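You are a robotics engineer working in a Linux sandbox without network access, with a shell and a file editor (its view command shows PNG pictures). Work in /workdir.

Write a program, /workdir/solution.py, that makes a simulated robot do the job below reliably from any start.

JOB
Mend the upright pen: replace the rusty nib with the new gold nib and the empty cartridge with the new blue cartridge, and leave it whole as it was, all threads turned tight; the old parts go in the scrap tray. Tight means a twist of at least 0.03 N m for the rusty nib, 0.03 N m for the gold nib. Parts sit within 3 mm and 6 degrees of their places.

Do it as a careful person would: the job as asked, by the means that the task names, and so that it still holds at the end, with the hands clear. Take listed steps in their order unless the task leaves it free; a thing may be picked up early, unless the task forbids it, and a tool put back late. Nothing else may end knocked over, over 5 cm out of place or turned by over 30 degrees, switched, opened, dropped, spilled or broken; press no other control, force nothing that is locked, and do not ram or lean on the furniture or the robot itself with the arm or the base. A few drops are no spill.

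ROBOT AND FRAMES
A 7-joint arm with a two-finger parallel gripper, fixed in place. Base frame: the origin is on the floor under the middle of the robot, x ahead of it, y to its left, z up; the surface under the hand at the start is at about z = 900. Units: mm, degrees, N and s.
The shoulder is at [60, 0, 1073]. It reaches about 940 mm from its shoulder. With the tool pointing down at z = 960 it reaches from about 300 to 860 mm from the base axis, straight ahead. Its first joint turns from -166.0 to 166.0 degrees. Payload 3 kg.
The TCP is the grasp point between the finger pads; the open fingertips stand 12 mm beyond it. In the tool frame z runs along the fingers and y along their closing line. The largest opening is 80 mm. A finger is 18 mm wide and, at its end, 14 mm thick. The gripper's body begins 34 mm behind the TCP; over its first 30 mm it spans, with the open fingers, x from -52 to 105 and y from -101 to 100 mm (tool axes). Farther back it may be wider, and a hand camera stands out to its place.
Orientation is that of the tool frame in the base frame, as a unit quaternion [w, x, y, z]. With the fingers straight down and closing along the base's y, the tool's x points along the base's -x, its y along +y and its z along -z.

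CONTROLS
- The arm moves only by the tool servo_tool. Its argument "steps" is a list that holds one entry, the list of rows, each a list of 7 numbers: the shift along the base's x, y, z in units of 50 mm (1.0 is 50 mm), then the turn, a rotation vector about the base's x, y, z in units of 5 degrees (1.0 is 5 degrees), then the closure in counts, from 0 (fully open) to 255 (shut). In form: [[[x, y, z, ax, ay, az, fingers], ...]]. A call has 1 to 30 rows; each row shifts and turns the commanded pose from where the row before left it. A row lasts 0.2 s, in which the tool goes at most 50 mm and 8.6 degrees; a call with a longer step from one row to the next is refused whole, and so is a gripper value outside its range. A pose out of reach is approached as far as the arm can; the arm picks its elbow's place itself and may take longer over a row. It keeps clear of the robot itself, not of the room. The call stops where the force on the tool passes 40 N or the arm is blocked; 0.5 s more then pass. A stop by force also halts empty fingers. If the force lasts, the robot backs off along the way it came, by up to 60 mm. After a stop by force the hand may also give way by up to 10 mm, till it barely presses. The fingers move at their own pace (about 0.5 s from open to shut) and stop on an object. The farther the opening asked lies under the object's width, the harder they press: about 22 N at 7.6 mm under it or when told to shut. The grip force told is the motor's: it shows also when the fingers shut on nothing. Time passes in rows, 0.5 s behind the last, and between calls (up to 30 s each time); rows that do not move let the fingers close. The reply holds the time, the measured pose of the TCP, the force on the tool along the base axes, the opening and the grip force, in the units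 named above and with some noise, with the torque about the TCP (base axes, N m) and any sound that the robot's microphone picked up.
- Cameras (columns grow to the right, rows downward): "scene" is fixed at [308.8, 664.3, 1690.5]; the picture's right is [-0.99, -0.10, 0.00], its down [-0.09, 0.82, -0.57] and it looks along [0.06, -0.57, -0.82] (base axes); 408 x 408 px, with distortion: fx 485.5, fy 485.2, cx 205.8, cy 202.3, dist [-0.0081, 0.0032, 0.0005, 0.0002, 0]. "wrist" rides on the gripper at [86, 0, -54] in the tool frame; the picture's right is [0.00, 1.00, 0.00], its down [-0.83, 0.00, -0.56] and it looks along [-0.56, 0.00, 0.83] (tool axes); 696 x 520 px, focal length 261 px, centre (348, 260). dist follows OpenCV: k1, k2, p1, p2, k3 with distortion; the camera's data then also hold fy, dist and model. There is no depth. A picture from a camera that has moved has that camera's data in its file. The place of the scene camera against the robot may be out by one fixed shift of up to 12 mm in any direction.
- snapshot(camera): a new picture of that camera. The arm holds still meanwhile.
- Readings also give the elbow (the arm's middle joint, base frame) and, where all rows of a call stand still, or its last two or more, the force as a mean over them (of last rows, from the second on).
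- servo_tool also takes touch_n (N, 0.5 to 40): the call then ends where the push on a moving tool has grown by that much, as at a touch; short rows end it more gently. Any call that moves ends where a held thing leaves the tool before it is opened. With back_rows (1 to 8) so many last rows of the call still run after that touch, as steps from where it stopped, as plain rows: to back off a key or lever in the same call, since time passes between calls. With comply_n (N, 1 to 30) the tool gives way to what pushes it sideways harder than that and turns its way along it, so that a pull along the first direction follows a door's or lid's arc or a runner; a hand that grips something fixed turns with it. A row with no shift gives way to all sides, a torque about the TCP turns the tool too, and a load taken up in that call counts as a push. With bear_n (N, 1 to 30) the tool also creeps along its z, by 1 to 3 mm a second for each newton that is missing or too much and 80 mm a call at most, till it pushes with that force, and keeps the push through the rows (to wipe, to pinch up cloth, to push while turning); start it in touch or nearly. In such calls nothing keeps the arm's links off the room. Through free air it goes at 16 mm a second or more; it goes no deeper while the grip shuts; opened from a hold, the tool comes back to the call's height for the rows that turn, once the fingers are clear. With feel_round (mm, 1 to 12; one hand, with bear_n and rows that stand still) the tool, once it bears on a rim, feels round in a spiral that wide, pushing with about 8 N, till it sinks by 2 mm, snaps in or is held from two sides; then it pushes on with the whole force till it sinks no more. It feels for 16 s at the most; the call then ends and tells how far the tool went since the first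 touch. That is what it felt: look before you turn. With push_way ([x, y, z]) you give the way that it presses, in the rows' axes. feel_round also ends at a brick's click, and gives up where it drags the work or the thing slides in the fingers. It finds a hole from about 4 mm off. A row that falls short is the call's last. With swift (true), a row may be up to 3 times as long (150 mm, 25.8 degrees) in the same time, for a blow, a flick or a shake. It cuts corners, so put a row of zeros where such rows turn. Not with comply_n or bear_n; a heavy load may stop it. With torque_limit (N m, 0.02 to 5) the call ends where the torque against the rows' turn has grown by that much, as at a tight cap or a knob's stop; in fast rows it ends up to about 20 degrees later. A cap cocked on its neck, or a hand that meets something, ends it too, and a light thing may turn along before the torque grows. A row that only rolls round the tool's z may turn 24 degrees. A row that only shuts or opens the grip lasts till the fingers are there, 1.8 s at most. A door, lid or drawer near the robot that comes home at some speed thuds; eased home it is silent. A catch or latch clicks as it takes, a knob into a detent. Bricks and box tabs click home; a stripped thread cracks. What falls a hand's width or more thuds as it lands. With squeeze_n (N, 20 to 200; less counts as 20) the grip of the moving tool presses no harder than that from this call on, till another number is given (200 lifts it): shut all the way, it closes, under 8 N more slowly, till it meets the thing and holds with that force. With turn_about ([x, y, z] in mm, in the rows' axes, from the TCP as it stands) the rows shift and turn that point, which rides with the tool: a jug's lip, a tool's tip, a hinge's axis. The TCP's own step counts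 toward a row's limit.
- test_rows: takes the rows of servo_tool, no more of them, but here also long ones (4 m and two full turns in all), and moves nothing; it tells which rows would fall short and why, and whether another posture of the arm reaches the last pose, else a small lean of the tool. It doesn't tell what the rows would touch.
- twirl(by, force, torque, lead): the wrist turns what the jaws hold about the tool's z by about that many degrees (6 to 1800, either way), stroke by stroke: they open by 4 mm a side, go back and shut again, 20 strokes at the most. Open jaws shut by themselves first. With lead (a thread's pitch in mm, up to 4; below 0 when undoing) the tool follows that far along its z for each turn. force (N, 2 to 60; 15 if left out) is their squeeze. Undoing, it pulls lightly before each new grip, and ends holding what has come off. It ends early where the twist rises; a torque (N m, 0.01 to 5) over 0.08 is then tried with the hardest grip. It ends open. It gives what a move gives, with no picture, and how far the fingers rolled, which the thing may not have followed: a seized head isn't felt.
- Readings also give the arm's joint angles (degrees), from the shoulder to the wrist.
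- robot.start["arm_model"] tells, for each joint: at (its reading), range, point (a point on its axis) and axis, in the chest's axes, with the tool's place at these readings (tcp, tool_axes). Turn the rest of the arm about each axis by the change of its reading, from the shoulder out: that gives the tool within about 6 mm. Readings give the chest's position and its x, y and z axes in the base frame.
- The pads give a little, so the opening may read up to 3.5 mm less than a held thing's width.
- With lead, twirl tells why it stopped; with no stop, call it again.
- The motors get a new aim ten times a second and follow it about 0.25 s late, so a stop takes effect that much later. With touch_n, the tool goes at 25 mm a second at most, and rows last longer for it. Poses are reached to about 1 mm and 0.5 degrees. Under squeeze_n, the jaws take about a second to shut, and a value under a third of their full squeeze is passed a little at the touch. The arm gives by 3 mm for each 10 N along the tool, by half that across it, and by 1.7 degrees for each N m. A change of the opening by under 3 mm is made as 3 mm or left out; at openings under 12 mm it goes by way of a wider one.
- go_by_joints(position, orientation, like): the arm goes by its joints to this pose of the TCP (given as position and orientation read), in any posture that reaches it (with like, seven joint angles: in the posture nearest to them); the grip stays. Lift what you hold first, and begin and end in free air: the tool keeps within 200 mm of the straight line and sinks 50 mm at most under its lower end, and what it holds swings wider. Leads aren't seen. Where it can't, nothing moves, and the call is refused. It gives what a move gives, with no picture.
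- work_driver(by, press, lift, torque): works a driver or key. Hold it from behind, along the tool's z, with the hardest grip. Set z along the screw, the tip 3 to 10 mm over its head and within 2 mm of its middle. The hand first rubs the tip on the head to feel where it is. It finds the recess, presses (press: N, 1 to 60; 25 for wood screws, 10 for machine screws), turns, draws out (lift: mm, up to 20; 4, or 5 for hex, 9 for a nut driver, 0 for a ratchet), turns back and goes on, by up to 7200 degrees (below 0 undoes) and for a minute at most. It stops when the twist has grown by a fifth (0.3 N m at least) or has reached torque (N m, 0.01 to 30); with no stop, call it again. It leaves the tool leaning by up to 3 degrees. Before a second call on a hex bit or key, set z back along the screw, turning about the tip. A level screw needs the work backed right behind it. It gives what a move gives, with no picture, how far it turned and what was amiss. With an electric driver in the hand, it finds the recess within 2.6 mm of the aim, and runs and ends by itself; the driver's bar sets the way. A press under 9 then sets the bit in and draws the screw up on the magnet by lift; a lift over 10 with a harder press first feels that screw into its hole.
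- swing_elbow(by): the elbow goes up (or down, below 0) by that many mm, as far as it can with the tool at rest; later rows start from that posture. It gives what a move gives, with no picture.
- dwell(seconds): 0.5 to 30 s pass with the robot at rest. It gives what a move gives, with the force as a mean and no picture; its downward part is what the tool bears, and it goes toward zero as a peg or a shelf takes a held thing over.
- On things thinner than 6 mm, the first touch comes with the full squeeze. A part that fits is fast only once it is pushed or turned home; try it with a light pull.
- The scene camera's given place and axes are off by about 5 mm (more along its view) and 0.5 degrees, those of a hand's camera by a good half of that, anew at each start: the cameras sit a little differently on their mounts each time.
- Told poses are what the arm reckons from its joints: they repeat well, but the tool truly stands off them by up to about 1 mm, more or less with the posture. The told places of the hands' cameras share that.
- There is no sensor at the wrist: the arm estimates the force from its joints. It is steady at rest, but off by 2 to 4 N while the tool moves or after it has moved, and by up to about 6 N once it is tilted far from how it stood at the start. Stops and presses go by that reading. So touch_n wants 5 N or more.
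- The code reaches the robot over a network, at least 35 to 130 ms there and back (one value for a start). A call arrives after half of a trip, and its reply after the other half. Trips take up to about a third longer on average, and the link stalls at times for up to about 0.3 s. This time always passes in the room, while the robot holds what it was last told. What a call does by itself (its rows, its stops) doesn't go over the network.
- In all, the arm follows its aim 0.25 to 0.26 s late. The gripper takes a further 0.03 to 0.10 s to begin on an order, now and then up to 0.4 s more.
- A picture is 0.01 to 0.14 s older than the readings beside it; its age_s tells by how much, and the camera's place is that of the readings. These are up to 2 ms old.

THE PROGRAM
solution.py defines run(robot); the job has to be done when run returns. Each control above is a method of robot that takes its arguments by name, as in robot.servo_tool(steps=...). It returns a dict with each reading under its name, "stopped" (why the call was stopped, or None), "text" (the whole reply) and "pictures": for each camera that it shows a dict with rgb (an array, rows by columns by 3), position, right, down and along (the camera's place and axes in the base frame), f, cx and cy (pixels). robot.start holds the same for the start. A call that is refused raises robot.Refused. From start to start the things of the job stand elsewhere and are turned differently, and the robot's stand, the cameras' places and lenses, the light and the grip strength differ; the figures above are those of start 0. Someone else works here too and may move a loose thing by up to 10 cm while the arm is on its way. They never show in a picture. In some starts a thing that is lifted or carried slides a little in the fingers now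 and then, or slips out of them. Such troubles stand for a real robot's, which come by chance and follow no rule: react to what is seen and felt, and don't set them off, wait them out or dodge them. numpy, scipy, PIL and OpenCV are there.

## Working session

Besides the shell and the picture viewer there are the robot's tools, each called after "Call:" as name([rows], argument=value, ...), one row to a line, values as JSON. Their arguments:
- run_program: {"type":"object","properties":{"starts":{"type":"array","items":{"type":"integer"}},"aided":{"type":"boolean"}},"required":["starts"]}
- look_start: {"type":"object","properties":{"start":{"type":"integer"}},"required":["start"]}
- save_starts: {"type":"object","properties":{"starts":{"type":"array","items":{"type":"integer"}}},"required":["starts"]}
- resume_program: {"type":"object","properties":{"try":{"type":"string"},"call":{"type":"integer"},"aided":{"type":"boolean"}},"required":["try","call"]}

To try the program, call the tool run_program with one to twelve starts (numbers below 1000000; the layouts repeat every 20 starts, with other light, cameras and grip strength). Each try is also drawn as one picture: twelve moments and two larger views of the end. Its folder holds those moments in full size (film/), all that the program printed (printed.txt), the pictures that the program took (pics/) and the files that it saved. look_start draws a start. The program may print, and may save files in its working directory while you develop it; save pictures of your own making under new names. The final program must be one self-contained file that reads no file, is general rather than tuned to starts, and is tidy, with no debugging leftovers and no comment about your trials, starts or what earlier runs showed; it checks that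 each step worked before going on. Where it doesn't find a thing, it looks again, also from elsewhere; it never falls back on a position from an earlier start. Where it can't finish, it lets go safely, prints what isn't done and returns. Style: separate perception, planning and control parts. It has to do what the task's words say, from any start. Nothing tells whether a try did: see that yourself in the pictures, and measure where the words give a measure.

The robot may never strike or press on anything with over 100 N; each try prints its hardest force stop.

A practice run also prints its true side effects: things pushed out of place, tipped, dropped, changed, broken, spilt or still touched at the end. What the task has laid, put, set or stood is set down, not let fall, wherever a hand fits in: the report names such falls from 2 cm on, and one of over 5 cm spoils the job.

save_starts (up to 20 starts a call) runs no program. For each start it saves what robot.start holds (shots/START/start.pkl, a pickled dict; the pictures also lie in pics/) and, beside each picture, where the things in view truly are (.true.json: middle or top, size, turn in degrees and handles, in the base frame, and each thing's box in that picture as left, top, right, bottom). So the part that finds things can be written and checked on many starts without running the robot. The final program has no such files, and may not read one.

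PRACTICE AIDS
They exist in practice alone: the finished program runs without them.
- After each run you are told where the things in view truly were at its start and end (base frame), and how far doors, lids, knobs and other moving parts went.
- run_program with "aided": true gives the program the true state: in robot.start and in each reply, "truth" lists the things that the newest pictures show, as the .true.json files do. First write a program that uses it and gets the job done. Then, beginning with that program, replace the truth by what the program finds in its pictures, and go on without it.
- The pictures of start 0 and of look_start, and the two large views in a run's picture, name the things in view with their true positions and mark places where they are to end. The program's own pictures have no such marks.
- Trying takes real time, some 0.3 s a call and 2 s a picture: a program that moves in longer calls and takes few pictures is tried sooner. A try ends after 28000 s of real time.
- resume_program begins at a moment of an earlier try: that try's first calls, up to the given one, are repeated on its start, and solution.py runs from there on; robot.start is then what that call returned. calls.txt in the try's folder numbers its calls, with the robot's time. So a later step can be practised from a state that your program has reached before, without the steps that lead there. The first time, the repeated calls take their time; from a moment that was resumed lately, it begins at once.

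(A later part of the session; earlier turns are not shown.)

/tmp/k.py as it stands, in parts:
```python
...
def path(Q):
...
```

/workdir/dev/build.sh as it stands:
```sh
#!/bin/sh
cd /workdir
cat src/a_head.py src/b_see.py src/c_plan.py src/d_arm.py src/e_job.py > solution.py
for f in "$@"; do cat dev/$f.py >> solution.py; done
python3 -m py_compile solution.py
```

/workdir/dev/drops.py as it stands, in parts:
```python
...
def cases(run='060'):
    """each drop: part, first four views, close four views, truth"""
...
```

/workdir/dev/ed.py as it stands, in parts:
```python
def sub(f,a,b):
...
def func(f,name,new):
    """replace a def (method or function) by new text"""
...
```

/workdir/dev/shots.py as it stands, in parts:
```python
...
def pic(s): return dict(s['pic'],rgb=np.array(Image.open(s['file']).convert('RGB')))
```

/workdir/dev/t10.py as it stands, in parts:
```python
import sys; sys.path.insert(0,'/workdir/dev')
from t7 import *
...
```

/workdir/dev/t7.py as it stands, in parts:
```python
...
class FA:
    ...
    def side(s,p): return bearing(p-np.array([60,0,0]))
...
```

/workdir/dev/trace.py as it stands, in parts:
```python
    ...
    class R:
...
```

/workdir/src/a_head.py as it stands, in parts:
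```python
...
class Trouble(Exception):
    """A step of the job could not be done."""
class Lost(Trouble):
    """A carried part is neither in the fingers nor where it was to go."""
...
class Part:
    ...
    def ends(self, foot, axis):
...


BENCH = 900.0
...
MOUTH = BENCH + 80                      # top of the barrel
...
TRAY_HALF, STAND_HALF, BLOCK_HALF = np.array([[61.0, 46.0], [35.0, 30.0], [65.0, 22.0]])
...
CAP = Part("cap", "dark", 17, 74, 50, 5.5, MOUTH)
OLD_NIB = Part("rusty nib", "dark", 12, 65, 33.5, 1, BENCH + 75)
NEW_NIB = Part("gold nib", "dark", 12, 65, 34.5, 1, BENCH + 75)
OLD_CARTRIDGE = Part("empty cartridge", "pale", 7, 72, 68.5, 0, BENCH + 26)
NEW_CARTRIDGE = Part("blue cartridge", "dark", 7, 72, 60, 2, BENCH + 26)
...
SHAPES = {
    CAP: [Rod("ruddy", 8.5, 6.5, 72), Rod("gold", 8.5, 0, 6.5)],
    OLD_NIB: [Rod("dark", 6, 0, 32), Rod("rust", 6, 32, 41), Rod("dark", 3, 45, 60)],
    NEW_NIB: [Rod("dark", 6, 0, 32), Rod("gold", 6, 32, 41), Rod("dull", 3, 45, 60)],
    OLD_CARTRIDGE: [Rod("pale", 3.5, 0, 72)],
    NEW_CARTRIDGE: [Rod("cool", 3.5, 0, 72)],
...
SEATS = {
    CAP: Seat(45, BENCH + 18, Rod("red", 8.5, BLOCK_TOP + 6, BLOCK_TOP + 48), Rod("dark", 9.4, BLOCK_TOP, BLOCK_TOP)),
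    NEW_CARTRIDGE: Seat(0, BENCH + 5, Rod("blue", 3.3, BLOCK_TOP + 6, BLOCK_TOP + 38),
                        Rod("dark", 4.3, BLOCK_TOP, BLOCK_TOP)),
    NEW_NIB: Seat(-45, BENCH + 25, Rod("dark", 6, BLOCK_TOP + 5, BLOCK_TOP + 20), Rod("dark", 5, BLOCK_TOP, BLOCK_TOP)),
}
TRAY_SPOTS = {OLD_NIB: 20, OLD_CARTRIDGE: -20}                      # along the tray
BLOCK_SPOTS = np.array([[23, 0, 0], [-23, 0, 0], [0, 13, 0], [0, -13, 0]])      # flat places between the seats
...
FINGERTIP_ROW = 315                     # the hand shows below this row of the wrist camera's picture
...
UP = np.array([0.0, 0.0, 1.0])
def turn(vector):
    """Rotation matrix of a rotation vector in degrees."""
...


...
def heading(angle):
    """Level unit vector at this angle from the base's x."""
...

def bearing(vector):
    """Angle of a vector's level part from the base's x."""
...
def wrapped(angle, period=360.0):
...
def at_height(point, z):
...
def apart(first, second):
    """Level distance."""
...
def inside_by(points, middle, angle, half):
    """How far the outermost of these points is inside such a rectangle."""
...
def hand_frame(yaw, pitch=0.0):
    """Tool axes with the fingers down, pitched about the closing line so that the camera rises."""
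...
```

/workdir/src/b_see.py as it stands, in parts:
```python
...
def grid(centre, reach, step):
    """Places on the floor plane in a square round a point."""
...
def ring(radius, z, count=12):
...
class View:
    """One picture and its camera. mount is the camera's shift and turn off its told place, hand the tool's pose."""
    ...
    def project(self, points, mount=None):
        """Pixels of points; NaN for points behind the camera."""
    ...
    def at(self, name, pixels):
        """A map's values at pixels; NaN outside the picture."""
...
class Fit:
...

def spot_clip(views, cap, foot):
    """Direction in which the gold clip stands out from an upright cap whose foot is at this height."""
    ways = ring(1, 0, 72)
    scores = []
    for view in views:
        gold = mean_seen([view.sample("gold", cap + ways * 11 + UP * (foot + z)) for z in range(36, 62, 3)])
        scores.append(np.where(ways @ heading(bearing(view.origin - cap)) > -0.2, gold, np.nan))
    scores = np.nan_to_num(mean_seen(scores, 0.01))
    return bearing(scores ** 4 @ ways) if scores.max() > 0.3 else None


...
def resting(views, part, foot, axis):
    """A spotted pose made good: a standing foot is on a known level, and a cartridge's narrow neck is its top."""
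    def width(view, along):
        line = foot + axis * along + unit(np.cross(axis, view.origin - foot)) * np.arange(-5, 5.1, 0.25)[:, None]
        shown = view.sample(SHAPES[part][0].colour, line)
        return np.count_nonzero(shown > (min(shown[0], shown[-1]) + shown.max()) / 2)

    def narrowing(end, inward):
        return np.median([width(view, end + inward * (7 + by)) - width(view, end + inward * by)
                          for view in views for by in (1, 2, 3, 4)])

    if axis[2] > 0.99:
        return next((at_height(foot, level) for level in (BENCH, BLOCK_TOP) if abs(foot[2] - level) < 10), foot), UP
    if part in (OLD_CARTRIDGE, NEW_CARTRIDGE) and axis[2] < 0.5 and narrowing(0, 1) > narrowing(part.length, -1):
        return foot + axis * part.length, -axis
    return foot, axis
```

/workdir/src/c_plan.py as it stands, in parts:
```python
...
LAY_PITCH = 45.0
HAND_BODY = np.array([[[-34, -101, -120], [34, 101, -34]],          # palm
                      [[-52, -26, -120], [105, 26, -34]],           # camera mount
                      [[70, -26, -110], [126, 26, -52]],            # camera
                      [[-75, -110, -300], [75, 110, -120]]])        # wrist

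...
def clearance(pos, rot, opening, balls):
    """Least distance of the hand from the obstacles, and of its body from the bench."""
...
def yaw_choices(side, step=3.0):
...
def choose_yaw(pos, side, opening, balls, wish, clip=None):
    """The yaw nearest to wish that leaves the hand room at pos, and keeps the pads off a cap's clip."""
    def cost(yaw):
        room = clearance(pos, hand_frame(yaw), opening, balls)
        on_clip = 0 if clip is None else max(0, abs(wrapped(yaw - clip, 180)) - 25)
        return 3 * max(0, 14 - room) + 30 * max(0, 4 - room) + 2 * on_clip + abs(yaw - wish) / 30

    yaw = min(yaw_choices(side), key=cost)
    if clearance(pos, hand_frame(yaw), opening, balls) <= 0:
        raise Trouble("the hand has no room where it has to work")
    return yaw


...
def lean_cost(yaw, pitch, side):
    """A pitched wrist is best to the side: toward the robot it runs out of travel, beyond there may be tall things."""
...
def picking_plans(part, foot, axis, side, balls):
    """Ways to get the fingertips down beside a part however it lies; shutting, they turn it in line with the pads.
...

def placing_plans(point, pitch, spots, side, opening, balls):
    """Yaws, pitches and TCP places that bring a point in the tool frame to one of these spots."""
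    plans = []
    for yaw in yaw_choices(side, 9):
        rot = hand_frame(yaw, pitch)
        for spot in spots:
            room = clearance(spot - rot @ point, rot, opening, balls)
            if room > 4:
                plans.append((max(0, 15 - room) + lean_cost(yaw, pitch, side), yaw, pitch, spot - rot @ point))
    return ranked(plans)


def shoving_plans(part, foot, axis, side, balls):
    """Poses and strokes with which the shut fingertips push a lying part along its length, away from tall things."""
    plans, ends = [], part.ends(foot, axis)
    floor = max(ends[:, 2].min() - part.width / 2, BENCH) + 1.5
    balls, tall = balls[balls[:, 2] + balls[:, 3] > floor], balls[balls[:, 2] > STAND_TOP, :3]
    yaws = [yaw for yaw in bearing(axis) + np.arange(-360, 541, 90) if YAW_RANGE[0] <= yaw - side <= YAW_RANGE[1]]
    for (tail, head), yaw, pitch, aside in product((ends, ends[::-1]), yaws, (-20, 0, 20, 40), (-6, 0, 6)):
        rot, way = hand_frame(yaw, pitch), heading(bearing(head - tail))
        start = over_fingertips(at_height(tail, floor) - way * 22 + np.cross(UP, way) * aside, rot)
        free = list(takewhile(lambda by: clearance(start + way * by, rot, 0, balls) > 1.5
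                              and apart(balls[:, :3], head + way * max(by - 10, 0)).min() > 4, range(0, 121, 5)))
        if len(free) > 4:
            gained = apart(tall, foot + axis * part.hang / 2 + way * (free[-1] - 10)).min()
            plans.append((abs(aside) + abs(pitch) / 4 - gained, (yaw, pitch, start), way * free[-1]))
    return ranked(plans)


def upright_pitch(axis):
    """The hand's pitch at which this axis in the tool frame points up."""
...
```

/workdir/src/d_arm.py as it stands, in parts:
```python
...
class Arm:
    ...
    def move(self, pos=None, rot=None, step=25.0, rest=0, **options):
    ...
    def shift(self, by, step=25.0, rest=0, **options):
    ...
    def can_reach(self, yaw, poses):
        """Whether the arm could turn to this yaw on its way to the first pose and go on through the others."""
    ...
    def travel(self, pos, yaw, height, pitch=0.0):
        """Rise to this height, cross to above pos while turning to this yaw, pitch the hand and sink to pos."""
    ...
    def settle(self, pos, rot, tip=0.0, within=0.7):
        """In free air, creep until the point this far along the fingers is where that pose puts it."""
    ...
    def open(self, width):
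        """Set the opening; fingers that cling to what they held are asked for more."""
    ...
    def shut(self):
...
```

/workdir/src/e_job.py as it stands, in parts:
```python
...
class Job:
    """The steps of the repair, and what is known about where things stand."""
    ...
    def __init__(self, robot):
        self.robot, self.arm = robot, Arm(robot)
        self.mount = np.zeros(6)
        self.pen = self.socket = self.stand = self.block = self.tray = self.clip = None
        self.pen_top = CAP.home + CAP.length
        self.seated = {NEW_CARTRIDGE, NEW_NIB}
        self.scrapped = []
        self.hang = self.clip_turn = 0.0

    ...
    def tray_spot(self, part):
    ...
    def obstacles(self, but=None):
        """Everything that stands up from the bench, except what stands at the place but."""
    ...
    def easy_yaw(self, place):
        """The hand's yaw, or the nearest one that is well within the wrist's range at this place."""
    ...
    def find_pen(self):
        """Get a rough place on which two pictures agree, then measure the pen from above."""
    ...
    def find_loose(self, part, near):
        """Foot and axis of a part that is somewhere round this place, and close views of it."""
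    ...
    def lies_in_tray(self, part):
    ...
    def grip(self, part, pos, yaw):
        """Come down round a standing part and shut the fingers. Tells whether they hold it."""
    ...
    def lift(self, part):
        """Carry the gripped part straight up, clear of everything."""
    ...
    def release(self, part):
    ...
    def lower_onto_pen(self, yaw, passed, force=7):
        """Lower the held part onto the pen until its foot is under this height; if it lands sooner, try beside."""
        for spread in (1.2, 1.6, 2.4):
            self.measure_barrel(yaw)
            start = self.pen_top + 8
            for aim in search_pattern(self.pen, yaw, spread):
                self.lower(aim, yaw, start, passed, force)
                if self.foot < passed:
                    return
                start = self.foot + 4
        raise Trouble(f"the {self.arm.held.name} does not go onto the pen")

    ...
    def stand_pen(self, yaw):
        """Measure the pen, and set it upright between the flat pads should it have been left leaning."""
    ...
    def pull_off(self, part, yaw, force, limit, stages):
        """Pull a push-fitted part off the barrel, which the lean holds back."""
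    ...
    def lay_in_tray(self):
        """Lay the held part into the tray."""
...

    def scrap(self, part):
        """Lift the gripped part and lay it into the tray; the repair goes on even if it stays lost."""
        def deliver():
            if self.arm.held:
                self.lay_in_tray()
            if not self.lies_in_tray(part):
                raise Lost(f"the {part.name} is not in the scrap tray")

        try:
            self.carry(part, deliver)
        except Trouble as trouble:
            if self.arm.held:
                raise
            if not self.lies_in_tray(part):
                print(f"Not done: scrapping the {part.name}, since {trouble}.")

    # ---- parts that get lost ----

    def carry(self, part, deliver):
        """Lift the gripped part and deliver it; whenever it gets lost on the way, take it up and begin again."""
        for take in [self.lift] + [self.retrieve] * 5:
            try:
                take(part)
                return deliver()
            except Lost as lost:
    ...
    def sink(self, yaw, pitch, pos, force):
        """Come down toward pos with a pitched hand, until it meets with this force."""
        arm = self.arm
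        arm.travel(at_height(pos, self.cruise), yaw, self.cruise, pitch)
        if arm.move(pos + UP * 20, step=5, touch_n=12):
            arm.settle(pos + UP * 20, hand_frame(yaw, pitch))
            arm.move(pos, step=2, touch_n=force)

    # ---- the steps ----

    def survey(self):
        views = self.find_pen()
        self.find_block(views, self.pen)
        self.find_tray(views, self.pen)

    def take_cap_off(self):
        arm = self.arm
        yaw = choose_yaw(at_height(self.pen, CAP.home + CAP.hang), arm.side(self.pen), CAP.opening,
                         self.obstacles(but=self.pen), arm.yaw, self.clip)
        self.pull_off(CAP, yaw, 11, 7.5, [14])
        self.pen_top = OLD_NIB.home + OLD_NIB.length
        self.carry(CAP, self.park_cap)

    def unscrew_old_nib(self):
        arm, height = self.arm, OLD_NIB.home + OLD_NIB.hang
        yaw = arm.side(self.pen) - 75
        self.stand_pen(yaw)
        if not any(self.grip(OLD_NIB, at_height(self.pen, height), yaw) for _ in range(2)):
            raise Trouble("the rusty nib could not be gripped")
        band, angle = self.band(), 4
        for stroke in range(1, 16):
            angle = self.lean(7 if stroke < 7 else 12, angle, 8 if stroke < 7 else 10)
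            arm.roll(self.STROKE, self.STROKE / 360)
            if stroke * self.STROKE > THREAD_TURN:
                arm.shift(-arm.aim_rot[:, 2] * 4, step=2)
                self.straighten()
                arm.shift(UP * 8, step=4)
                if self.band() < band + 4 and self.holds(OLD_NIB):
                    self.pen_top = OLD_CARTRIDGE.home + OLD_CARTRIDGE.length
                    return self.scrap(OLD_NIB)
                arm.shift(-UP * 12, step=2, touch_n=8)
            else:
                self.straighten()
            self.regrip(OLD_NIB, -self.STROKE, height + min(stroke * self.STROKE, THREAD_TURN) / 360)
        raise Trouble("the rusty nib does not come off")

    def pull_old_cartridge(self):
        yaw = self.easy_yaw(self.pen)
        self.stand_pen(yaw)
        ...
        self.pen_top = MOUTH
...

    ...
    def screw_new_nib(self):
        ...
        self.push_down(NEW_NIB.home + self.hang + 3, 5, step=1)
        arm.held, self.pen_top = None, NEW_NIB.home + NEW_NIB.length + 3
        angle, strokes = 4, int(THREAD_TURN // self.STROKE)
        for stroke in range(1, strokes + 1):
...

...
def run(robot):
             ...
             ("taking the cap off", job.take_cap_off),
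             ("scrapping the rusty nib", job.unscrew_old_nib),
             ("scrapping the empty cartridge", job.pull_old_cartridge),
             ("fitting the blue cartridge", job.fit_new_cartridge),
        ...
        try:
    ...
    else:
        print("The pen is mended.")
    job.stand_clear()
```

```bash
cd /workdir && cat > dev/e6.py <<'EOF'

def run(robot):
    job=Job(robot); arm=job.arm; job.find_pen(); arm.shut()
    def probe(x,y,yaw):
        rot=hand_frame(yaw); pos=at_height(job.pen-rot@np.array([x,y,0.]),1030)
        arm.travel(pos,yaw,1085); arm.settle(pos,rot)
        hit=not arm.move(at_height(arm.aim_pos,1000),step=2,touch_n=7)
        print(f'({x},{y}):', ('%.0f'%(1054-arm.pos[2])+' F%s'%np.round(arm.force@rot).astype(int)) if hit else '-',end='; ')
        arm.move(at_height(arm.aim_pos,1040))
    for x,y in [(-64,0),(-56,0),(-48,0),(-42,0),(-36,0),(-30,0),(-50,25),(-42,25),(-42,50),(-36,50),(-30,50),(-36,85),(-30,85),(-24,85),(0,60),(0,90),(0,102),(0,108),
                (30,0),(36,0),(42,0),(50,0),(65,0),(80,0),(95,0),(110,0),(120,0),(45,20),(45,30),(65,20),(90,18),(90,26),(90,34),(36,50),(30,50)]:
        probe(x,y,0)
    arm.move(at_height(arm.aim_pos,1150))
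EOF
sh dev/build.sh e6
```

```text
(no output)
```

Call:
run_program(starts=[2000], aided=true)

```text
start 2000: the program ran to its end; ended at 273 s after 132 calls; force stops 0; side effects: none; picture: runs/062_start2000/film.png
truly, at the start (base frame, mm): blue cartridge middle [434.0, 422.0, 941.0], turned -104.0 degrees; gold nib middle [445.0, 466.0, 957.0], turned -104.0 degrees; pen cap middle [419.0, 260.0, 1017.0], turned -90.0 degrees; scrap tray top [420.0, 110.0, 904.0], turned -90.0 degrees; scrap tray middle [420.0, 110.0, 909.0], turned -90.0 degrees; pen barrel middle [420.0, 260.0, 943.0], turned -90.0 degrees; hot foil press lever middle [793.0, 23.0, 1222.0], turned to -0.0 degrees (shut 0.0, open 65.0); blank jotter middle [600.0, -35.0, 903.0], turned -91.0 degrees
truly, at the end (base frame, mm): blue cartridge middle [434.0, 422.0, 941.0], turned -104.0 degrees; gold nib middle [445.0, 466.0, 957.0], turned -104.0 degrees; pen cap middle [419.0, 260.0, 1017.0], turned -91.0 degrees; scrap tray top [420.0, 110.0, 904.0], turned -90.0 degrees; pen barrel middle [420.0, 260.0, 943.0], turned -91.0 degrees; scrap tray middle [420.0, 110.0, 909.0], turned -90.0 degrees; spares block middle [434.0, 422.0, 915.0], turned -104.0 degrees; blank jotter middle [600.0, 345.0, 903.0], turned -94.0 degrees; hot foil press ram middle [805.0, 130.0, 1086.0], slid to -0.0 (shut 0.0, open 36.0); blank jotter middle [600.0, 450.0, 903.0], turned -87.0 degrees; blank jotter middle [600.0, -35.0, 903.0], turned -91.0 degrees; hot foil press lever middle [793.0, 23.0, 1222.0], turned to -0.0 degrees (shut 0.0, open 65.0); maker bench drawer one middle [447.0, 235.0, 750.0], slid to 0.0 (shut 0.0, open 331.0); hot foil press die middle [805.0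, 130.0, 969.0], slid to -0.0 (shut 0.0, open 18.0); hot foil press power switch middle [820.0, 320.0, 986.0], turned to -45.0 degrees (shut -45.0, open 45.0); hot foil press table middle [798.0, 130.0, 921.0], slid to 0.0 (shut 0.0, open 130.0)
truly, parts that move: hot foil press lever turns from 0 (shut) to 65 (open) degrees: -0 at the start, -0 to -0 on the way, -0 at the end; maker bench drawer one slides from 0 (shut) to 331 (open) mm: 0 at the start, 0 to 0 on the way, 0 at the end; hot foil press ram slides from 0 (shut) to 36 (open) mm: -0 at the start, -0 to -0 on the way, -0 at the end; hot foil press power switch turns from -45 (shut) to 45 (open) degrees: -45 at the start, -45 to -45 on the way, -45 at the end; hot foil press die slides from 0 (shut) to 18 (open) mm: -0 at the start, -0 to -0 on the way, -0 at the end; hot foil press table slides from 0 (shut) to 130 (open) mm: 0 at the start, 0 to 0 on the way, 0 at the end; maker bench drawer two slides from 0 (shut) to 331 (open) mm: 0 at the start, 0 to 0 on the way, 0 at the end
(-64,0): -; (-56,0): 44 F[-1  0 -1]; (-48,0): 44 F[0 1 0]; (-42,0): 44 F[ 0  0 -1]; (-36,0): 44 F[-2  0  0]; (-30,0): 44 F[ 0 -1 -1]; (-50,25): -; (-42,25): -; (-42,50): -; (-36,50): -; (-30,50): -; (-36,85): -; (-30,85): -; (-24,85): 41 F[-1  1 -1]; (0,60): 33 F[-1  0  0]; (0,90): 34 F[0 0 0]; (0,102): -; (0,108): -; (30,0): -; (36,0): -; (42,0): -; (50,0): -; (65,0): -; (80,0): -; (95,0): 48 F[-1  0 -1]; (110,0): -; (120,0): -; (45,20): -; (45,30): -; (65,20): -; (90,18): -; (90,26): -; (90,34): -; (36,50): -; (30,50): -;
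```

```bash
cd /workdir && python3 - <<'EOF'
s=open('dev/e6.py').read()
a=s.index("    for x,y in"); b=s.index("        probe(x,y,0)")
s=s[:a]+"""    for x,y in [(-80,0),(-68,0),(-62,0),(-50,18),(-50,25),(-50,35),(-42,25),(-42,50),(-36,50),(-30,50),(-24,50),(-36,85),(-30,85),(0,102),(0,108),
                (24,0),(30,0),(36,0),(50,0),(65,0),(80,0),(88,0),(102,0),(110,0),(120,0),(130,0),(45,20),(45,30),(45,40),(65,20),(65,30),(90,18),(90,26),(90,34),(36,50),(30,50),(-50,-18),(-50,-25),(90,-26),(65,-30)]:
"""+s[b:]
s=s.replace("at_height(arm.aim_pos,1000),step=2","at_height(arm.aim_pos,948),step=4").replace("+' F%s'%np.round(arm.force@rot).astype(int)","")
open('dev/e6.py','w').write(s)
EOF
sh dev/build.sh e6
```

```text
(no output)
```

Call:
run_program(starts=[2000], aided=true)

```text
start 2000: the program ran to its end; ended at 361 s after 156 calls; force stops 0; side effects: none; picture: runs/063_start2000/film.png
truly, at the start (base frame, mm): blue cartridge middle [434.0, 422.0, 941.0], turned -104.0 degrees; gold nib middle [445.0, 466.0, 957.0], turned -104.0 degrees; pen cap middle [419.0, 260.0, 1017.0], turned -90.0 degrees; scrap tray top [420.0, 110.0, 904.0], turned -90.0 degrees; scrap tray middle [420.0, 110.0, 909.0], turned -90.0 degrees; pen barrel middle [420.0, 260.0, 943.0], turned -90.0 degrees; hot foil press lever middle [793.0, 23.0, 1222.0], turned to -0.0 degrees (shut 0.0, open 65.0); blank jotter middle [600.0, -35.0, 903.0], turned -91.0 degrees
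truly, at the end (base frame, mm): blue cartridge middle [434.0, 422.0, 941.0], turned -104.0 degrees; gold nib middle [445.0, 466.0, 957.0], turned -104.0 degrees; pen cap middle [419.0, 260.0, 1017.0], turned -100.0 degrees; scrap tray top [420.0, 110.0, 904.0], turned -90.0 degrees; pen barrel middle [420.0, 260.0, 943.0], turned -100.0 degrees; spares block middle [434.0, 422.0, 915.0], turned -104.0 degrees; blank jotter middle [600.0, 345.0, 903.0], turned -94.0 degrees; scrap tray middle [420.0, 110.0, 909.0], turned -90.0 degrees; blank jotter middle [600.0, 450.0, 903.0], turned -87.0 degrees; hot foil press ram middle [805.0, 130.0, 1086.0], slid to -0.0 (shut 0.0, open 36.0); hot foil press power switch middle [820.0, 320.0, 986.0], turned to -45.0 degrees (shut -45.0, open 45.0); hot foil press die middle [805.0, 130.0, 969.0], slid to -0.0 (shut 0.0, open 18.0); maker bench drawer one middle [447.0, 235.0, 750.0], slid to 0.0 (shut 0.0, open 331.0); hot foil press table middle [798.0, 130.0, 921.0], slid to 0.0 (shut 0.0, open 130.0); blank jotter middle [600.0, -35.0, 903.0], turned -91.0 degrees
truly, parts that move: hot foil press lever turns from 0 (shut) to 65 (open) degrees: -0 at the start, -0 to -0 on the way, -0 at the end; maker bench drawer one slides from 0 (shut) to 331 (open) mm: 0 at the start, 0 to 0 on the way, 0 at the end; hot foil press ram slides from 0 (shut) to 36 (open) mm: -0 at the start, -0 to -0 on the way, -0 at the end; hot foil press power switch turns from -45 (shut) to 45 (open) degrees: -45 at the start, -45 to -45 on the way, -45 at the end; hot foil press die slides from 0 (shut) to 18 (open) mm: -0 at the start, -0 to -0 on the way, -0 at the end; hot foil press table slides from 0 (shut) to 130 (open) mm: 0 at the start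, 0 to 0 on the way, 0 at the end; maker bench drawer two slides from 0 (shut) to 331 (open) mm: 0 at the start, 0 to 0 on the way, 0 at the end
(-80,0): -; (-68,0): -; (-62,0): 51; (-50,18): 44; (-50,25): -; (-50,35): -; (-42,25): -; (-42,50): -; (-36,50): -; (-30,50): -; (-24,50): 40; (-36,85): -; (-30,85): -; (0,102): 99; (0,108): -; (24,0): 88; (30,0): 85; (36,0): 82; (50,0): 77; (65,0): 72; (80,0): 56; (88,0): 50; (102,0): 60; (110,0): 103; (120,0): -; (130,0): -; (45,20): -; (45,30): -; (45,40): -; (65,20): -; (65,30): -; (90,18): -; (90,26): -; (90,34): -; (36,50): -; (30,50): -; (-50,-18): 44; (-50,-25): -; (90,-26): -; (65,-30): -;
```

```bash
cd /workdir && cat > /tmp/p.py <<'EOF'
import sys; sys.path.insert(0,'/workdir/dev')
from ed import *
sub('src/c_plan.py','''HAND_BODY = np.array([[[-34, -101, -120], [34, 101, -34]],          # palm
                      [[-52, -26, -120], [105, 26, -34]],           # camera mount
                      [[70, -26, -110], [126, 26, -52]],            # camera
''','''HAND_BODY = np.array([[[-20, -98, -120], [20, 98, -34]],            # palm
                      [[-55, -12, -120], [0, 12, -42]],             # plug
                      [[0, -13, -120], [75, 13, -66]],              # camera bracket
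                      [[70, -13, -120], [106, 13, -45]],            # camera
''')
EOF
python3 /tmp/p.py && sh dev/build.sh && OMP_NUM_THREADS=1 python3 dev/t7.py; OMP_NUM_THREADS=1 python3 dev/t10.py
```

```text
{'cap': Counter({'second': 12, 'ok': 12, 'shove_second': 3, 'shove_shove_nopick': 1, 'nopick': 1, 'shove_shove_second': 1, 'shove_ok': 1, 'shove_nopick': 1}), 'rusty nib': Counter({'ok': 17, 'shove_ok': 8, 'shove_nopick': 3, 'shove_shove_nopick': 2, 'shove_shove_ok': 1, 'nopick': 1}), 'empty cartridge': Counter({'ok': 24, 'shove_ok': 4, 'nopick': 2, 'shove_nopick': 1, 'shove_shove_nopick': 1}), 'blue cartridge': Counter({'ok': 23, 'second': 5, 'shove_ok': 2, 'nopick': 1, 'shove_second': 1}), 'gold nib': Counter({'ok': 20, 'second': 5, 'shove_nopick': 3, 'shove_shove_second': 1, 'shove_shove_nopick': 1, 'nopick': 1, 'shove_second': 1})} 61.43178105354309
2000 blue  90  ok 40>-50 | 2003 blue  90  ok -10>80 | 2005 blue  90  ok -5>85 | 2007 blue  35  ok 0>-35 | 2008 blue  0  std | 2009 blue  90  ok -5>85 | 2012 blue  90  ok 0>90 | 2015 blue  90  ok -10>80 | 2000 cap 0  std | 2003 cap 90  nopick | 2005 cap 90  second 10>10 | 2007 cap 90  second -10>-10 | 2008 cap 90  second 0>0 | 2009 cap 90  ok -15>75 | 2012 cap 0  std | 2015 cap 0  std | 2000 empty 107  ok 0>17 | 2003 empty 90 T ok 0>0 | 2005 empty 90  ok 0>0 | 2007 empty 107  ok 0>17 | 2008 empty 79  ok 0>10 | 2009 empty 77  ok 0>-12 | 2012 empty 90 T ok 0>0 | 2015 empty 105  ok 0>15 | 2000 gold  0  std | 2003 gold  0  std | 2005 gold  90  ok -10>80 | 2007 gold  68  ok 5>70 | 2008 gold  0  std | 2009 gold  0  nopick | 2012 gold  90  second 30>30 | 2015 gold  90  second 25>25 | 2000 rusty 90 T ok 0>0 | 2003 rusty 90  ok 0>0 | 2005 rusty 90 T ok 0>0 | 2007 rusty 90 T nopick | 2008 rusty 0  std | 2009 rusty 0  std |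 2012 rusty 90 T nopick | 2015 rusty 0  std | 
```

```bash
cd /workdir && grep -n "> move_over rusty" -A24 runs/061_start2000/trace.txt | cut -c1-170; grep -n "rusty nib \[" runs/061_start2000/trace.txt | cut -c1-170 | tail -5;  grep -n "> move_over rusty" -A20 runs/061_start2007/trace.txt | cut -c1-170 | tail -12; grep -n "rusty nib \[" runs/061_start2007/trace.txt | cut -c1-170 | tail -3
```

```text
243:        > move_over rusty nib [114.74,0,[308.1, 178.7, 909.5]] 22.00 [-52.01,0.00,[417.1, 129.1, 915.3]]
244-          #151 servo t 269.6 [307.4, 179.7, 1064.1] F [0.51, 0.18, -1.74] w 22.0
245-          > sink 114.74 0 [308.1, 178.7, 909.5] 12
246-            #152 servo t 273.5 [308.0, 180.1, 1064.6] F [0.61, 0.44, -0.74] w 22.0
247-            #153 servo t 279.7 [307.5, 180.1, 929.9] F [1.6, 0.7, -2.4] w 22.0
248-            #154 servo t 280.7 [307.5, 180.1, 930.1] F [1.6, 0.6, -2.3] w 22.0
249-            #155 servo t 281.7 [308.4, 178.8, 929.2] F [0.6, 0.5, -1.8] w 22.0
250-            #156 servo t 284.2 [308.8, 179.2, 913.2] F [0.1, -1.7, 6.5] w 22.2
251-          #157 servo t 285.8 [308.5, 179.0, 913.2] F [-1.18, -1.28, 9.25] w 11.7
252-          #158 servo t 289.4 [307.9, 178.6, 1088.2] F [1.8, 0.5, -1.2] w 11.7
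253-          > sink -52.01 0.00 [417.1, 129.1, 907.3] 6
254-            #159 servo t 295.0 [417.6, 128.3, 1087.7] F [0.72, 0.11, -0.09] w 11.7
255-            #160 servo t 301.6 [417.5, 128.6, 940.5] F [-0.7, 0.4, -0.1] w 11.7
256-            #161 servo t 302.7 [417.6, 128.8, 926.5] F [0.8, 0.4, -0.7] w 11.7
257-            #162 servo t 304.9 [418.0, 128.4, 916.9] F [-1.8, -0.2, 1.7] w 11.7 stopped in row 8: the force on the tool changed by as much a
258-          > release rusty nib
259-            #163 servo t 306.0 [417.9, 128.3, 916.9] F [-0.95, 0.15, -1.21] w 25.7
260-          #164 servo t 309.2 [417.0, 128.3, 1065.3] F [1.8, 1.1, -1.0] w 25.7
261-        < move_over True
262-      > lies_in_tray rusty nib
263-        > measure_tray
264-          #165 servo t 310.8 [415.6, 109.5, 1065.5] F [0.82, -0.1, -0.52] w 25.7
265-          #166 snap [415.6, 109.5, 1065.5] rusty nib [417, 130, 910] y38.0 t90; scrap tray [422, 112, 909] y-90.0 t0
266-          > find_tray [V] [416.5, 109.8, 0.0]
267-            < spot_tray [[422.5, 109.8, 0.0],90]
223:          #134 snap [414.8, 122.8, 1124.6] rusty nib [309, 178, 906] y-155.0 t90
241:        > plan_righting rusty nib [322.1, 148.3, 904.2] [-0.4, 0.9, 0.0]
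243:        > move_over rusty nib [114.74,0,[308.1, 178.7, 909.5]] 22.00 [-52.01,0.00,[417.1, 129.1, 915.3]]
265:          #166 snap [415.6, 109.5, 1065.5] rusty nib [417, 130, 910] y38.0 t90; scrap tray [422, 112, 909] y-90.0 t0
458:          #305 snap [422.5, 109.8, 1064.9] rusty nib [410, 124, 910] y38.0 t90; empty cartridge [422, 90, 908] y95.0 t90; scrap tray [421, 110, 909] y-90.0 t0
304-            #192 servo t 380.8 [288.7, 372.7, 1088.4] F [-0.01, 1.45, -0.83] w 12.0
305-            #193 servo t 386.8 [288.0, 373.0, 956.2] F [0.0, -0.8, 1.8] w 12.0
306-            #194 servo t 387.8 [288.2, 373.1, 955.5] F [-0.1, -0.6, 2.1] w 12.0
307-            #195 servo t 390.6 [288.9, 373.3, 939.0] F [0.7, 0.1, 2.1] w 12.0 stopped in row 10: the force on the tool changed by as much 
308-          > release rusty nib
309-            #196 servo t 391.9 [288.9, 373.3, 939.0] F [0.59, 0.39, 0.76] w 25.9
310-          #197 servo t 394.7 [288.3, 372.0, 1065.9] F [2.1, -0.2, -2.2] w 25.9
311-        < move_over True
312-      > lies_in_tray rusty nib
313-        > measure_tray
314-          #198 servo t 396.3 [288.4, 372.4, 1065.6] F [2.8, 0.01, 0.01] w 25.9
315-          #199 snap [288.4, 372.4, 1065.6] rusty nib [289, 373, 936] y-99.0 t0
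315:          #199 snap [288.4, 372.4, 1065.6] rusty nib [289, 373, 936] y-99.0 t0
473:          #302 snap [289.7, 372.8, 1065.5] rusty nib [291, 376, 936] y-95.0 t0; empty cartridge [306, 358, 908] y-115.0 t90
728:      #467 snap [295.4, 374.0, 1064.6] blue cartridge [296, 374, 1017] y-40.0 t1; gold nib [296, 374, 1066] y-79.0 t1; rusty nib [279, 329, 910] y-134.0 t90; empty ca
```

```bash
cd /workdir && cp -r src /tmp/src_061 && cat > /tmp/p.py <<'EOF'
import sys; sys.path.insert(0,'/workdir/dev')
from ed import *
sub('src/b_see.py','def spot_clip(','''def spot_bare(views, near):
    """Places round a point at which nothing but the bench's wood shows."""
    places = grid(near, 200, 20)
    points = places + np.vstack([ring(radius, BENCH, 16) for radius in (15, 35, 55)])[:, None]
    wooden = []
    for view in views:
        pixels = view.project(points)
        pixels[pixels[..., 1] > FINGERTIP_ROW] = np.nan
        warm = view.at("warm", pixels)
        wooden.append(np.abs(warm - np.nanmedian(warm)) < 0.2)
    return places[np.any(wooden, axis=0).all(axis=0)] + UP * BENCH


def spot_clip(''')
sub('src/b_see.py','''    if part in (OLD_CARTRIDGE, NEW_CARTRIDGE) and axis[2] < 0.5 and narrowing(0, 1) > narrowing(part.length, -1):
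        return foot + axis * part.length, -axis
    return foot, axis''','''    if part in (OLD_CARTRIDGE, NEW_CARTRIDGE) and axis[2] < 0.5 and narrowing(0, 1) > narrowing(part.length, -1):
        foot, axis = foot + axis * part.length, -axis
    return foot + UP * max(0, BENCH + part.width / 2 - part.ends(foot, axis)[:, 2].min() - 3 * abs(axis[2])), axis''')
sub('src/c_plan.py','''    if clearance(pos, hand_frame(yaw), opening, balls) <= 0:
        raise''','''    if clearance(pos, hand_frame(yaw), opening, balls) < -6:
        raise''')
sub('src/c_plan.py','''            gained = apart(tall, foot + axis * part.hang / 2 + way * (free[-1] - 10)).min()
            plans.append((abs(aside) + abs(pitch) / 4 - gained, (yaw, pitch, start), way * free[-1]))''',
'''            before, after = (apart(tall, foot + axis * part.hang / 2 + way * by).min() for by in (0, free[-1] - 10))
            if after > before:
                plans.append((abs(aside) + abs(pitch) / 4 - after, (yaw, pitch, start), way * free[-1]))''')
s=open('/workdir/src/e_job.py').read()
a=s.index('    # ---- parts that get lost ----'); b=s.index('    # ---- the steps ----')
s=s[:a]+'''    # ---- carrying, and parts that get lost ----

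    def carry(self, part, deliver):
        """Lift the gripped part and deliver it; whenever it gets lost on the way, take it up and begin again.

        Returns False, with the part gripped, if it has dropped into its place in the pen instead.
        """
        for attempt in range(6):
            try:
                if attempt == 0:
                    self.lift(part)
                elif not self.retrieve(part):
                    return False
                deliver()
                return True
            except Lost as lost:
                print(f"Looking again: {lost}.")
        raise Trouble(f"the {part.name} got lost too often")

    def retrieve(self, part):
        """End up holding a lost part as usual; scrap that lies is laid into the tray at once.

        Returns False, and does not lift the part, if it sits in the pen.
        """
        for _ in range(7):
            foot, axis, views = self.find_loose(part, self.arm.pos)
            if axis[2] == 1 and self.take_standing(part, foot, views):
                if apart(foot, self.pen) < 5 and foot[2] < part.home + 12:
                    self.hang = part.hang
                    return False
                self.lift(part)
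                return True
            plan = self.plan_righting(part, foot, axis, self.roomy_places(views, foot))
            if plan is None:
                self.shove(part, foot, axis)
            elif self.move_over(part, *plan) and part in TRAY_SPOTS and apart(self.arm.pos, self.tray[0]) < 60:
                return True
        raise Trouble(f"the {part.name} could not be taken up again")

    def take_standing(self, part, foot, views):
        """Grip a free-standing part from above, if the hand has room. Tells whether it is held."""
        pos = foot + UP * part.hang
        clip = spot_clip(views, at_height(foot, 0), foot[2]) if part is CAP else None
        try:
            yaw = choose_yaw(pos, self.arm.side(foot), part.width + 14, self.obstacles(but=foot), self.arm.yaw, clip)
        except Trouble:
            return False
        self.clip_turn = 0 if clip is None else clip - yaw
        return self.grip(part, pos, yaw)

    def roomy_places(self, views, near):
        """A few bare places on the bench, well away from all things."""
        places = spot_bare(views, near)
        room = apart(places[:, None], self.obstacles()[:, :3]).min(axis=1, initial=110)
        return list(places[np.argsort(apart(places, near) / 5 - room)[:3]])

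    def reaches(self, yaw, pitch, pos):
        over, rot = at_height(pos, self.cruise), hand_frame(yaw, pitch)
        return self.arm.can_reach(yaw, [(over, hand_frame(yaw)), (over, rot), (pos - UP * 8, rot)])

    def lying_plans(self, part, foot, axis, places):
        """Poses that lay a part, which has this foot and axis in the tool frame, at these places or in the tray."""
        spots = [self.tray_spot(part)] if part in TRAY_SPOTS else [place + UP * part.width / 2 for place in places]
        return placing_plans(part.ends(foot, axis).mean(axis=0), wrapped(upright_pitch(axis) + 90, 180), spots,
                             self.arm.side, part.opening, self.obstacles())

    def standing_plans(self, part, foot, axis, places):
        """Poses that stand it at these places or on the spares block."""
        (middle, way), pitch = self.block, upright_pitch(axis)
        spots = [spot for spot in at_height(middle, BLOCK_TOP) + BLOCK_SPOTS @ turn(UP * bearing(way)).T
                 if all(apart(spot, self.seat(other)) > part.width / 2 + seat.empty.radius + 3
                        for other, seat in SEATS.items())]
        if abs(pitch) > 92:
            return []
        return placing_plans(foot, pitch, spots + places, self.arm.side, part.opening, self.obstacles())

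    def plan_righting(self, part, foot, axis, places):
        """Pick, opening and puts for a loose part: scrap is best laid into the tray, anything else stood up."""
        balls = self.obstacles(but=foot if axis[2] == 1 else None)
        picks = picking_plans(part, foot, axis, self.arm.side(foot), balls)
        ways = [self.lying_plans, self.standing_plans][::1 if part in TRAY_SPOTS else -1]
        for way, (pick, opening, *held) in product(ways, picks[:60]):
            if any(self.reaches(*put) for put in way(part, *held, places)[:3]) and self.reaches(*pick):
                return pick, opening, [put for each in ways for put in each(part, *held, places)[:12:2]]
        return None

    def sink(self, yaw, pitch, pos, force, beyond=0.0):
        """Come down with a pitched hand until it meets with this force. Tells whether it got to pos."""
        arm, rot = self.arm, hand_frame(yaw, pitch)
        arm.travel(at_height(pos, self.cruise), yaw, self.cruise)
        if arm.move(None, rot, rest=1) and arm.move(pos + UP * 20, step=5, touch_n=12):
            arm.settle(pos + UP * 20, rot)
            arm.move(pos - UP * beyond, step=2, touch_n=force)
        return arm.pos[2] < pos[2] + 7

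    def rise(self):
        self.arm.move(at_height(self.arm.aim_pos, max(self.arm.aim_pos[2], self.cruise)), step=12)

    def move_over(self, part, pick, opening, puts):
        """Pick a loose part up and put it down elsewhere. Tells whether the fingers got hold of it."""
        arm = self.arm
        arm.open(opening)
        if self.sink(*pick, 12):
            arm.shut()
        caught = arm.closure == 255 and -2.5 < arm.width - part.width < 5
        if caught:
            arm.held, self.hang = part, part.length
            self.rise()
            if not any(self.reaches(*put) and self.sink(*put, 6, beyond=8) for put in puts):
                raise Trouble(f"the {part.name} could not be put down")
        self.release(part)
        self.rise()
        return caught

    def shove(self, part, foot, axis):
        """Push a lying part out of a place where the hand cannot take it, unless that is the tray."""
        arm = self.arm
        if axis[2] < 1 and inside_by(part.ends(foot, axis), *self.tray, TRAY_HALF) < -3:
            for start, stroke in shoving_plans(part, foot, axis, arm.side(foot), self.obstacles()):
                if self.reaches(*start):
                    arm.shut()
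                    if self.sink(*start, 8):
                        arm.shift(stroke, step=5, touch_n=10)
                    return self.rise()
        raise Trouble(f"the hand has no room where the {part.name} lies")

    def remove(self, part, loosen, deliver, top):
        """Take a part off the pen, which is then this tall, and deliver it; anew, should it drop back."""
        for _ in range(3):
            loosen()
            self.pen_top = top
            if self.carry(part, deliver):
                return
            self.pen_top = part.home + part.length + 3
            self.release(part)
        raise Trouble(f"the {part.name} keeps dropping back into the pen")

    def scrap(self, part, loosen, top):
        """Take a part off the pen and lay it into the tray; the repair goes on even if it stays lost."""
        def deliver():
            if self.arm.held:
                self.lay_in_tray()
            if not self.lies_in_tray(part):
                raise Lost(f"the {part.name} is not in the scrap tray")

        try:
            self.remove(part, loosen, deliver, top)
        except Trouble as trouble:
            if self.arm.held or self.pen_top > top:
                raise
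            if not self.lies_in_tray(part):
                self.left_out.append(f"scrapping the {part.name}, since {trouble}")

'''+s[b:]
a=s.index('    def scrap(self, part):'); b=s.index('    # ---- carrying, and')
s=s[:a]+s[b:]
open('/workdir/src/e_job.py','w').write(s)
E='src/e_job.py'
sub(E,'''        self.scrapped = []
''','''        self.scrapped, self.left_out = [], []
''')
func(E,'take_cap_off','''
    def take_cap_off(self):
        arm = self.arm
        yaw = choose_yaw(at_height(self.pen, CAP.home + CAP.hang), arm.side(self.pen), CAP.opening,
                         self.obstacles(but=self.pen), arm.yaw, self.clip)
        self.remove(CAP, lambda: self.pull_off(CAP, yaw, 11, 7.5, [14]), self.park_cap, OLD_NIB.home + OLD_NIB.length)

    def scrap_old_nib(self):
        self.scrap(OLD_NIB, self.unscrew_old_nib, OLD_CARTRIDGE.home + OLD_CARTRIDGE.length)
''')
sub(E,'''                    self.pen_top = OLD_CARTRIDGE.home + OLD_CARTRIDGE.length
                    return self.scrap(OLD_NIB)
''','''                    return
''')
func(E,'pull_old_cartridge','''
    def scrap_old_cartridge(self):
        yaw = self.easy_yaw(self.pen)
        self.stand_pen(yaw)
        self.scrap(OLD_CARTRIDGE, lambda: self.pull_off(OLD_CARTRIDGE, yaw, 7, 8.5, [10, 30, 58]), MOUTH)
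''')
sub(E,'job.unscrew_old_nib','job.scrap_old_nib'); sub(E,'job.pull_old_cartridge','job.scrap_old_cartridge')
sub(E,'''                if self.foot < passed:
                    return
''','''                if self.foot < passed:
                    self.arm.held = None
                    return
''')
sub(E,"        arm.held, self.pen_top = None, NEW_NIB.home + NEW_NIB.length + 3\n","        self.pen_top = NEW_NIB.home + NEW_NIB.length + 3\n")
sub(E,'''        print("The pen is mended.")
''','''        print("The pen is mended.")
    for name in job.left_out:
        print(f"Not done: {name}.")
''')
sub('src/c_plan.py','''    plans = []
    for yaw in yaw_choices(side, 9):
        rot = hand_frame(yaw, pitch)
        for spot in spots:
            room = clearance(spot - rot @ point, rot, opening, balls)
            if room > 4:
                plans.append((max(0, 15 - room) + lean_cost(yaw, pitch, side), yaw, pitch, spot - rot @ point))''',
'''    plans = []
    for spot in spots:
        for yaw in yaw_choices(side_of(spot), 12):
            rot = hand_frame(yaw, pitch)
            room = clearance(spot - rot @ point, rot, opening, balls)
            if room > 4:
                cost = max(0, 15 - room) + lean_cost(yaw, pitch, side_of(spot))
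                plans.append((cost, yaw, pitch, spot - rot @ point))''')
sub('src/c_plan.py','def placing_plans(point, pitch, spots, side, opening, balls):','def placing_plans(point, pitch, spots, side_of, opening, balls):')
EOF
python3 /tmp/p.py && sh dev/build.sh && cat > dev/t11.py <<'EOF'
import sys; sys.path.insert(0,'/workdir/dev')
from t7 import *
from shots import pic
from PIL import Image,ImageDraw
C=cases(); W=Image.new('RGB',(696*3,520*2))
for k,i in enumerate((0,6,12,18,29,37)):
    c=C[i]; part=[p for p in SHAPES if p.name==c['part'].name][0]; j=job(c,part)
    V=[S.View(pic(s),s['mount'].copy(),(s['pos'],s['rot'])) for s in c['near']]; near=np.array(c['t']['centre'],float)
    B=spot_bare(V,near); R=j.roomy_places(V,near)
    s=c['far'][1]; v=S.View(pic(s),s['mount'].copy()); im=Image.open(s['file']).convert('RGB'); d=ImageDraw.Draw(im)
    for p in v.project(B):
        if np.isfinite(p).all(): d.ellipse((p[0]-2,p[1]-2,p[0]+2,p[1]+2),fill='green')
    for p in v.project(np.array(R)):
        if np.isfinite(p).all(): d.ellipse((p[0]-5,p[1]-5,p[0]+5,p[1]+5),fill='magenta')
    W.paste(im,(k%3*696,k//3*520)); print(len(B),np.round(R-j.pen).tolist())
W.resize((1566,780)).save('/tmp/f.png')
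EOF
python3 dev/t11.py
```

```text
162 [[-114.0, 181.0, 900.0], [-114.0, 201.0, 900.0], [-114.0, 161.0, 900.0]]
57 [[-137.0, -98.0, 900.0], [-137.0, -238.0, 900.0], [-117.0, -238.0, 900.0]]
107 [[146.0, -31.0, 900.0], [166.0, -31.0, 900.0], [166.0, -51.0, 900.0]]
89 [[-197.0, 37.0, 900.0], [-177.0, 17.0, 900.0], [-217.0, 57.0, 900.0]]
96 [[185.0, 47.0, 900.0], [-95.0, -73.0, 900.0], [125.0, 67.0, 900.0]]
140 [[189.0, 42.0, 900.0], [129.0, 82.0, 900.0], [169.0, 62.0, 900.0]]
```

View /tmp/f.png

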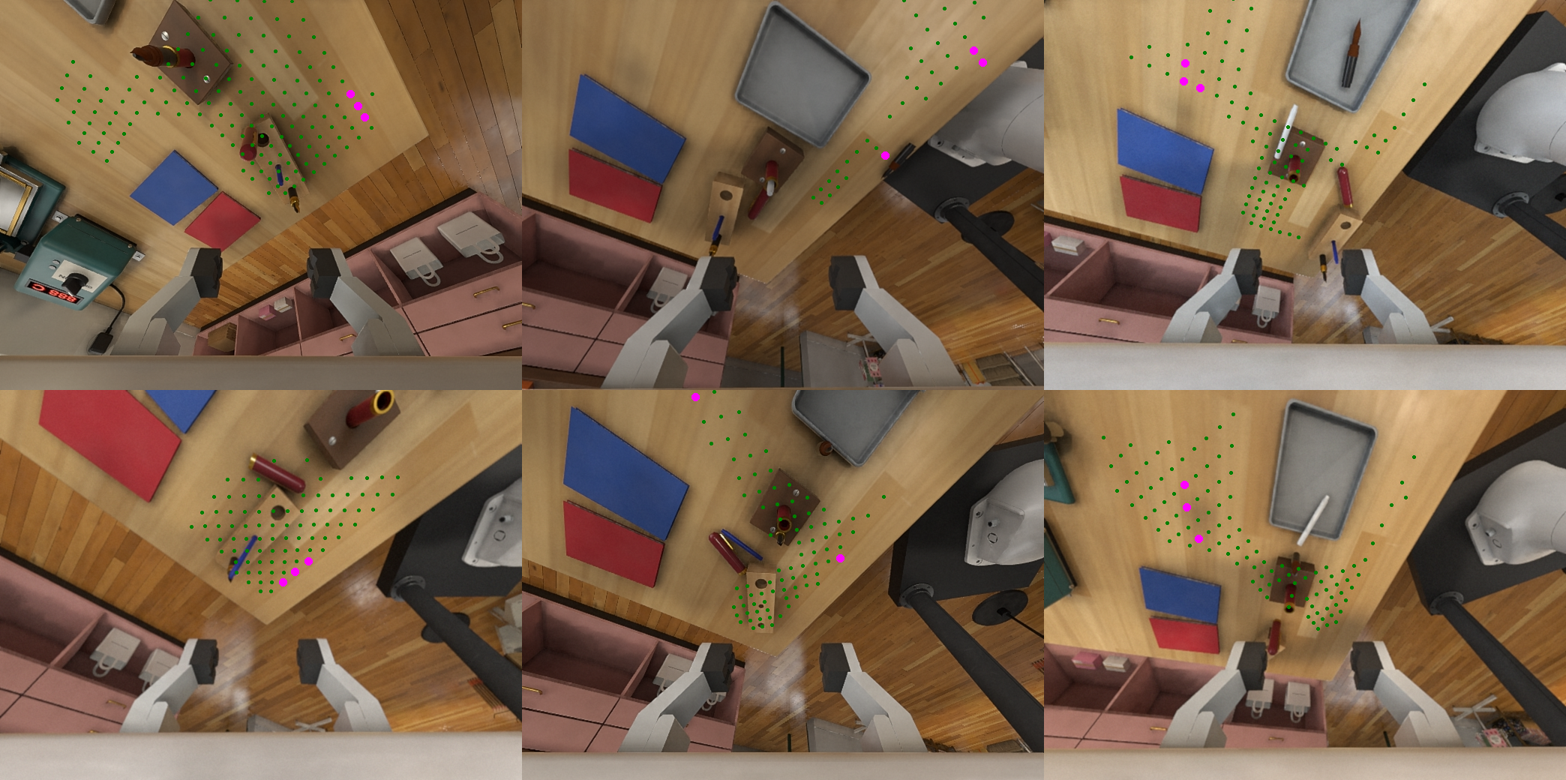

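```bash
cd /workdir && cat > /tmp/p.py <<'EOF'
import sys; sys.path.insert(0,'/workdir/dev')
from ed import *
sub('src/b_see.py','''        warm = view.at("warm", pixels)
        wooden.append(np.abs(warm - np.nanmedian(warm)) < 0.2)
''','''        warm, dark = (values - np.nanmedian(values) for values in (view.at("warm", pixels), view.at("dark", pixels)))
        wooden.append(np.hypot(warm, dark) < 0.25)
''')
sub('src/b_see.py','places = grid(near, 200, 20)','places = grid(near, 140, 20)')
func('src/e_job.py','roomy_places','''
    def roomy_places(self, views):
        """A few bare places on the bench, well away from all things, and behind the pen rather than at the edge."""
        behind = self.pen + heading(self.arm.side(self.pen)) * 120
        places = spot_bare(views, behind)
        room = apart(places[:, None], self.obstacles()[:, :3]).min(axis=1, initial=100)
        return list(places[np.argsort(apart(places, behind) / 3 - room)[:3]])
''')
sub('src/e_job.py','self.roomy_places(views, foot)','self.roomy_places(views)')
EOF
python3 /tmp/p.py && sh dev/build.sh && sed -i 's/B=spot_bare(V,near); R=j.roomy_places(V,near)/B=spot_bare(V,j.pen+heading(j.arm.side(j.pen))*120); R=j.roomy_places(V)/' dev/t11.py && cat >> dev/t11.py <<'EOF'
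for c in C:
    part=[p for p in SHAPES if p.name==c['part'].name][0]; j=job(c,part)
    V=[S.View(pic(s),s['mount'].copy(),(s['pos'],s['rot'])) for s in c['near']]; R=j.roomy_places(V)
    print(len(R) and ((R[0]-j.pen)@turn(UP*(j.stand-90)))[:2].round().tolist(),end=' ')
EOF
python3 dev/t11.py
```

```text
4 [[17.0, 130.0, 900.0], [57.0, 190.0, 900.0], [-23.0, 110.0, 900.0]]Traceback (most recent call last):
  File "/workdir/dev/t11.py", line 13, in <module>
    for p in v.project(np.array(R)):
             ~~~~~~~~~^^^^^^^^^^^^^
  File "/workdir/solution.py", line 221, in project
    local = ((points - self.origin) @ self.axes - mount[:3]) @ turn(mount[3:])
              ~~~~~~~^~~~~~~~~~~~~
ValueError: operands could not be broadcast together with shapes (0,) (3,) 
```

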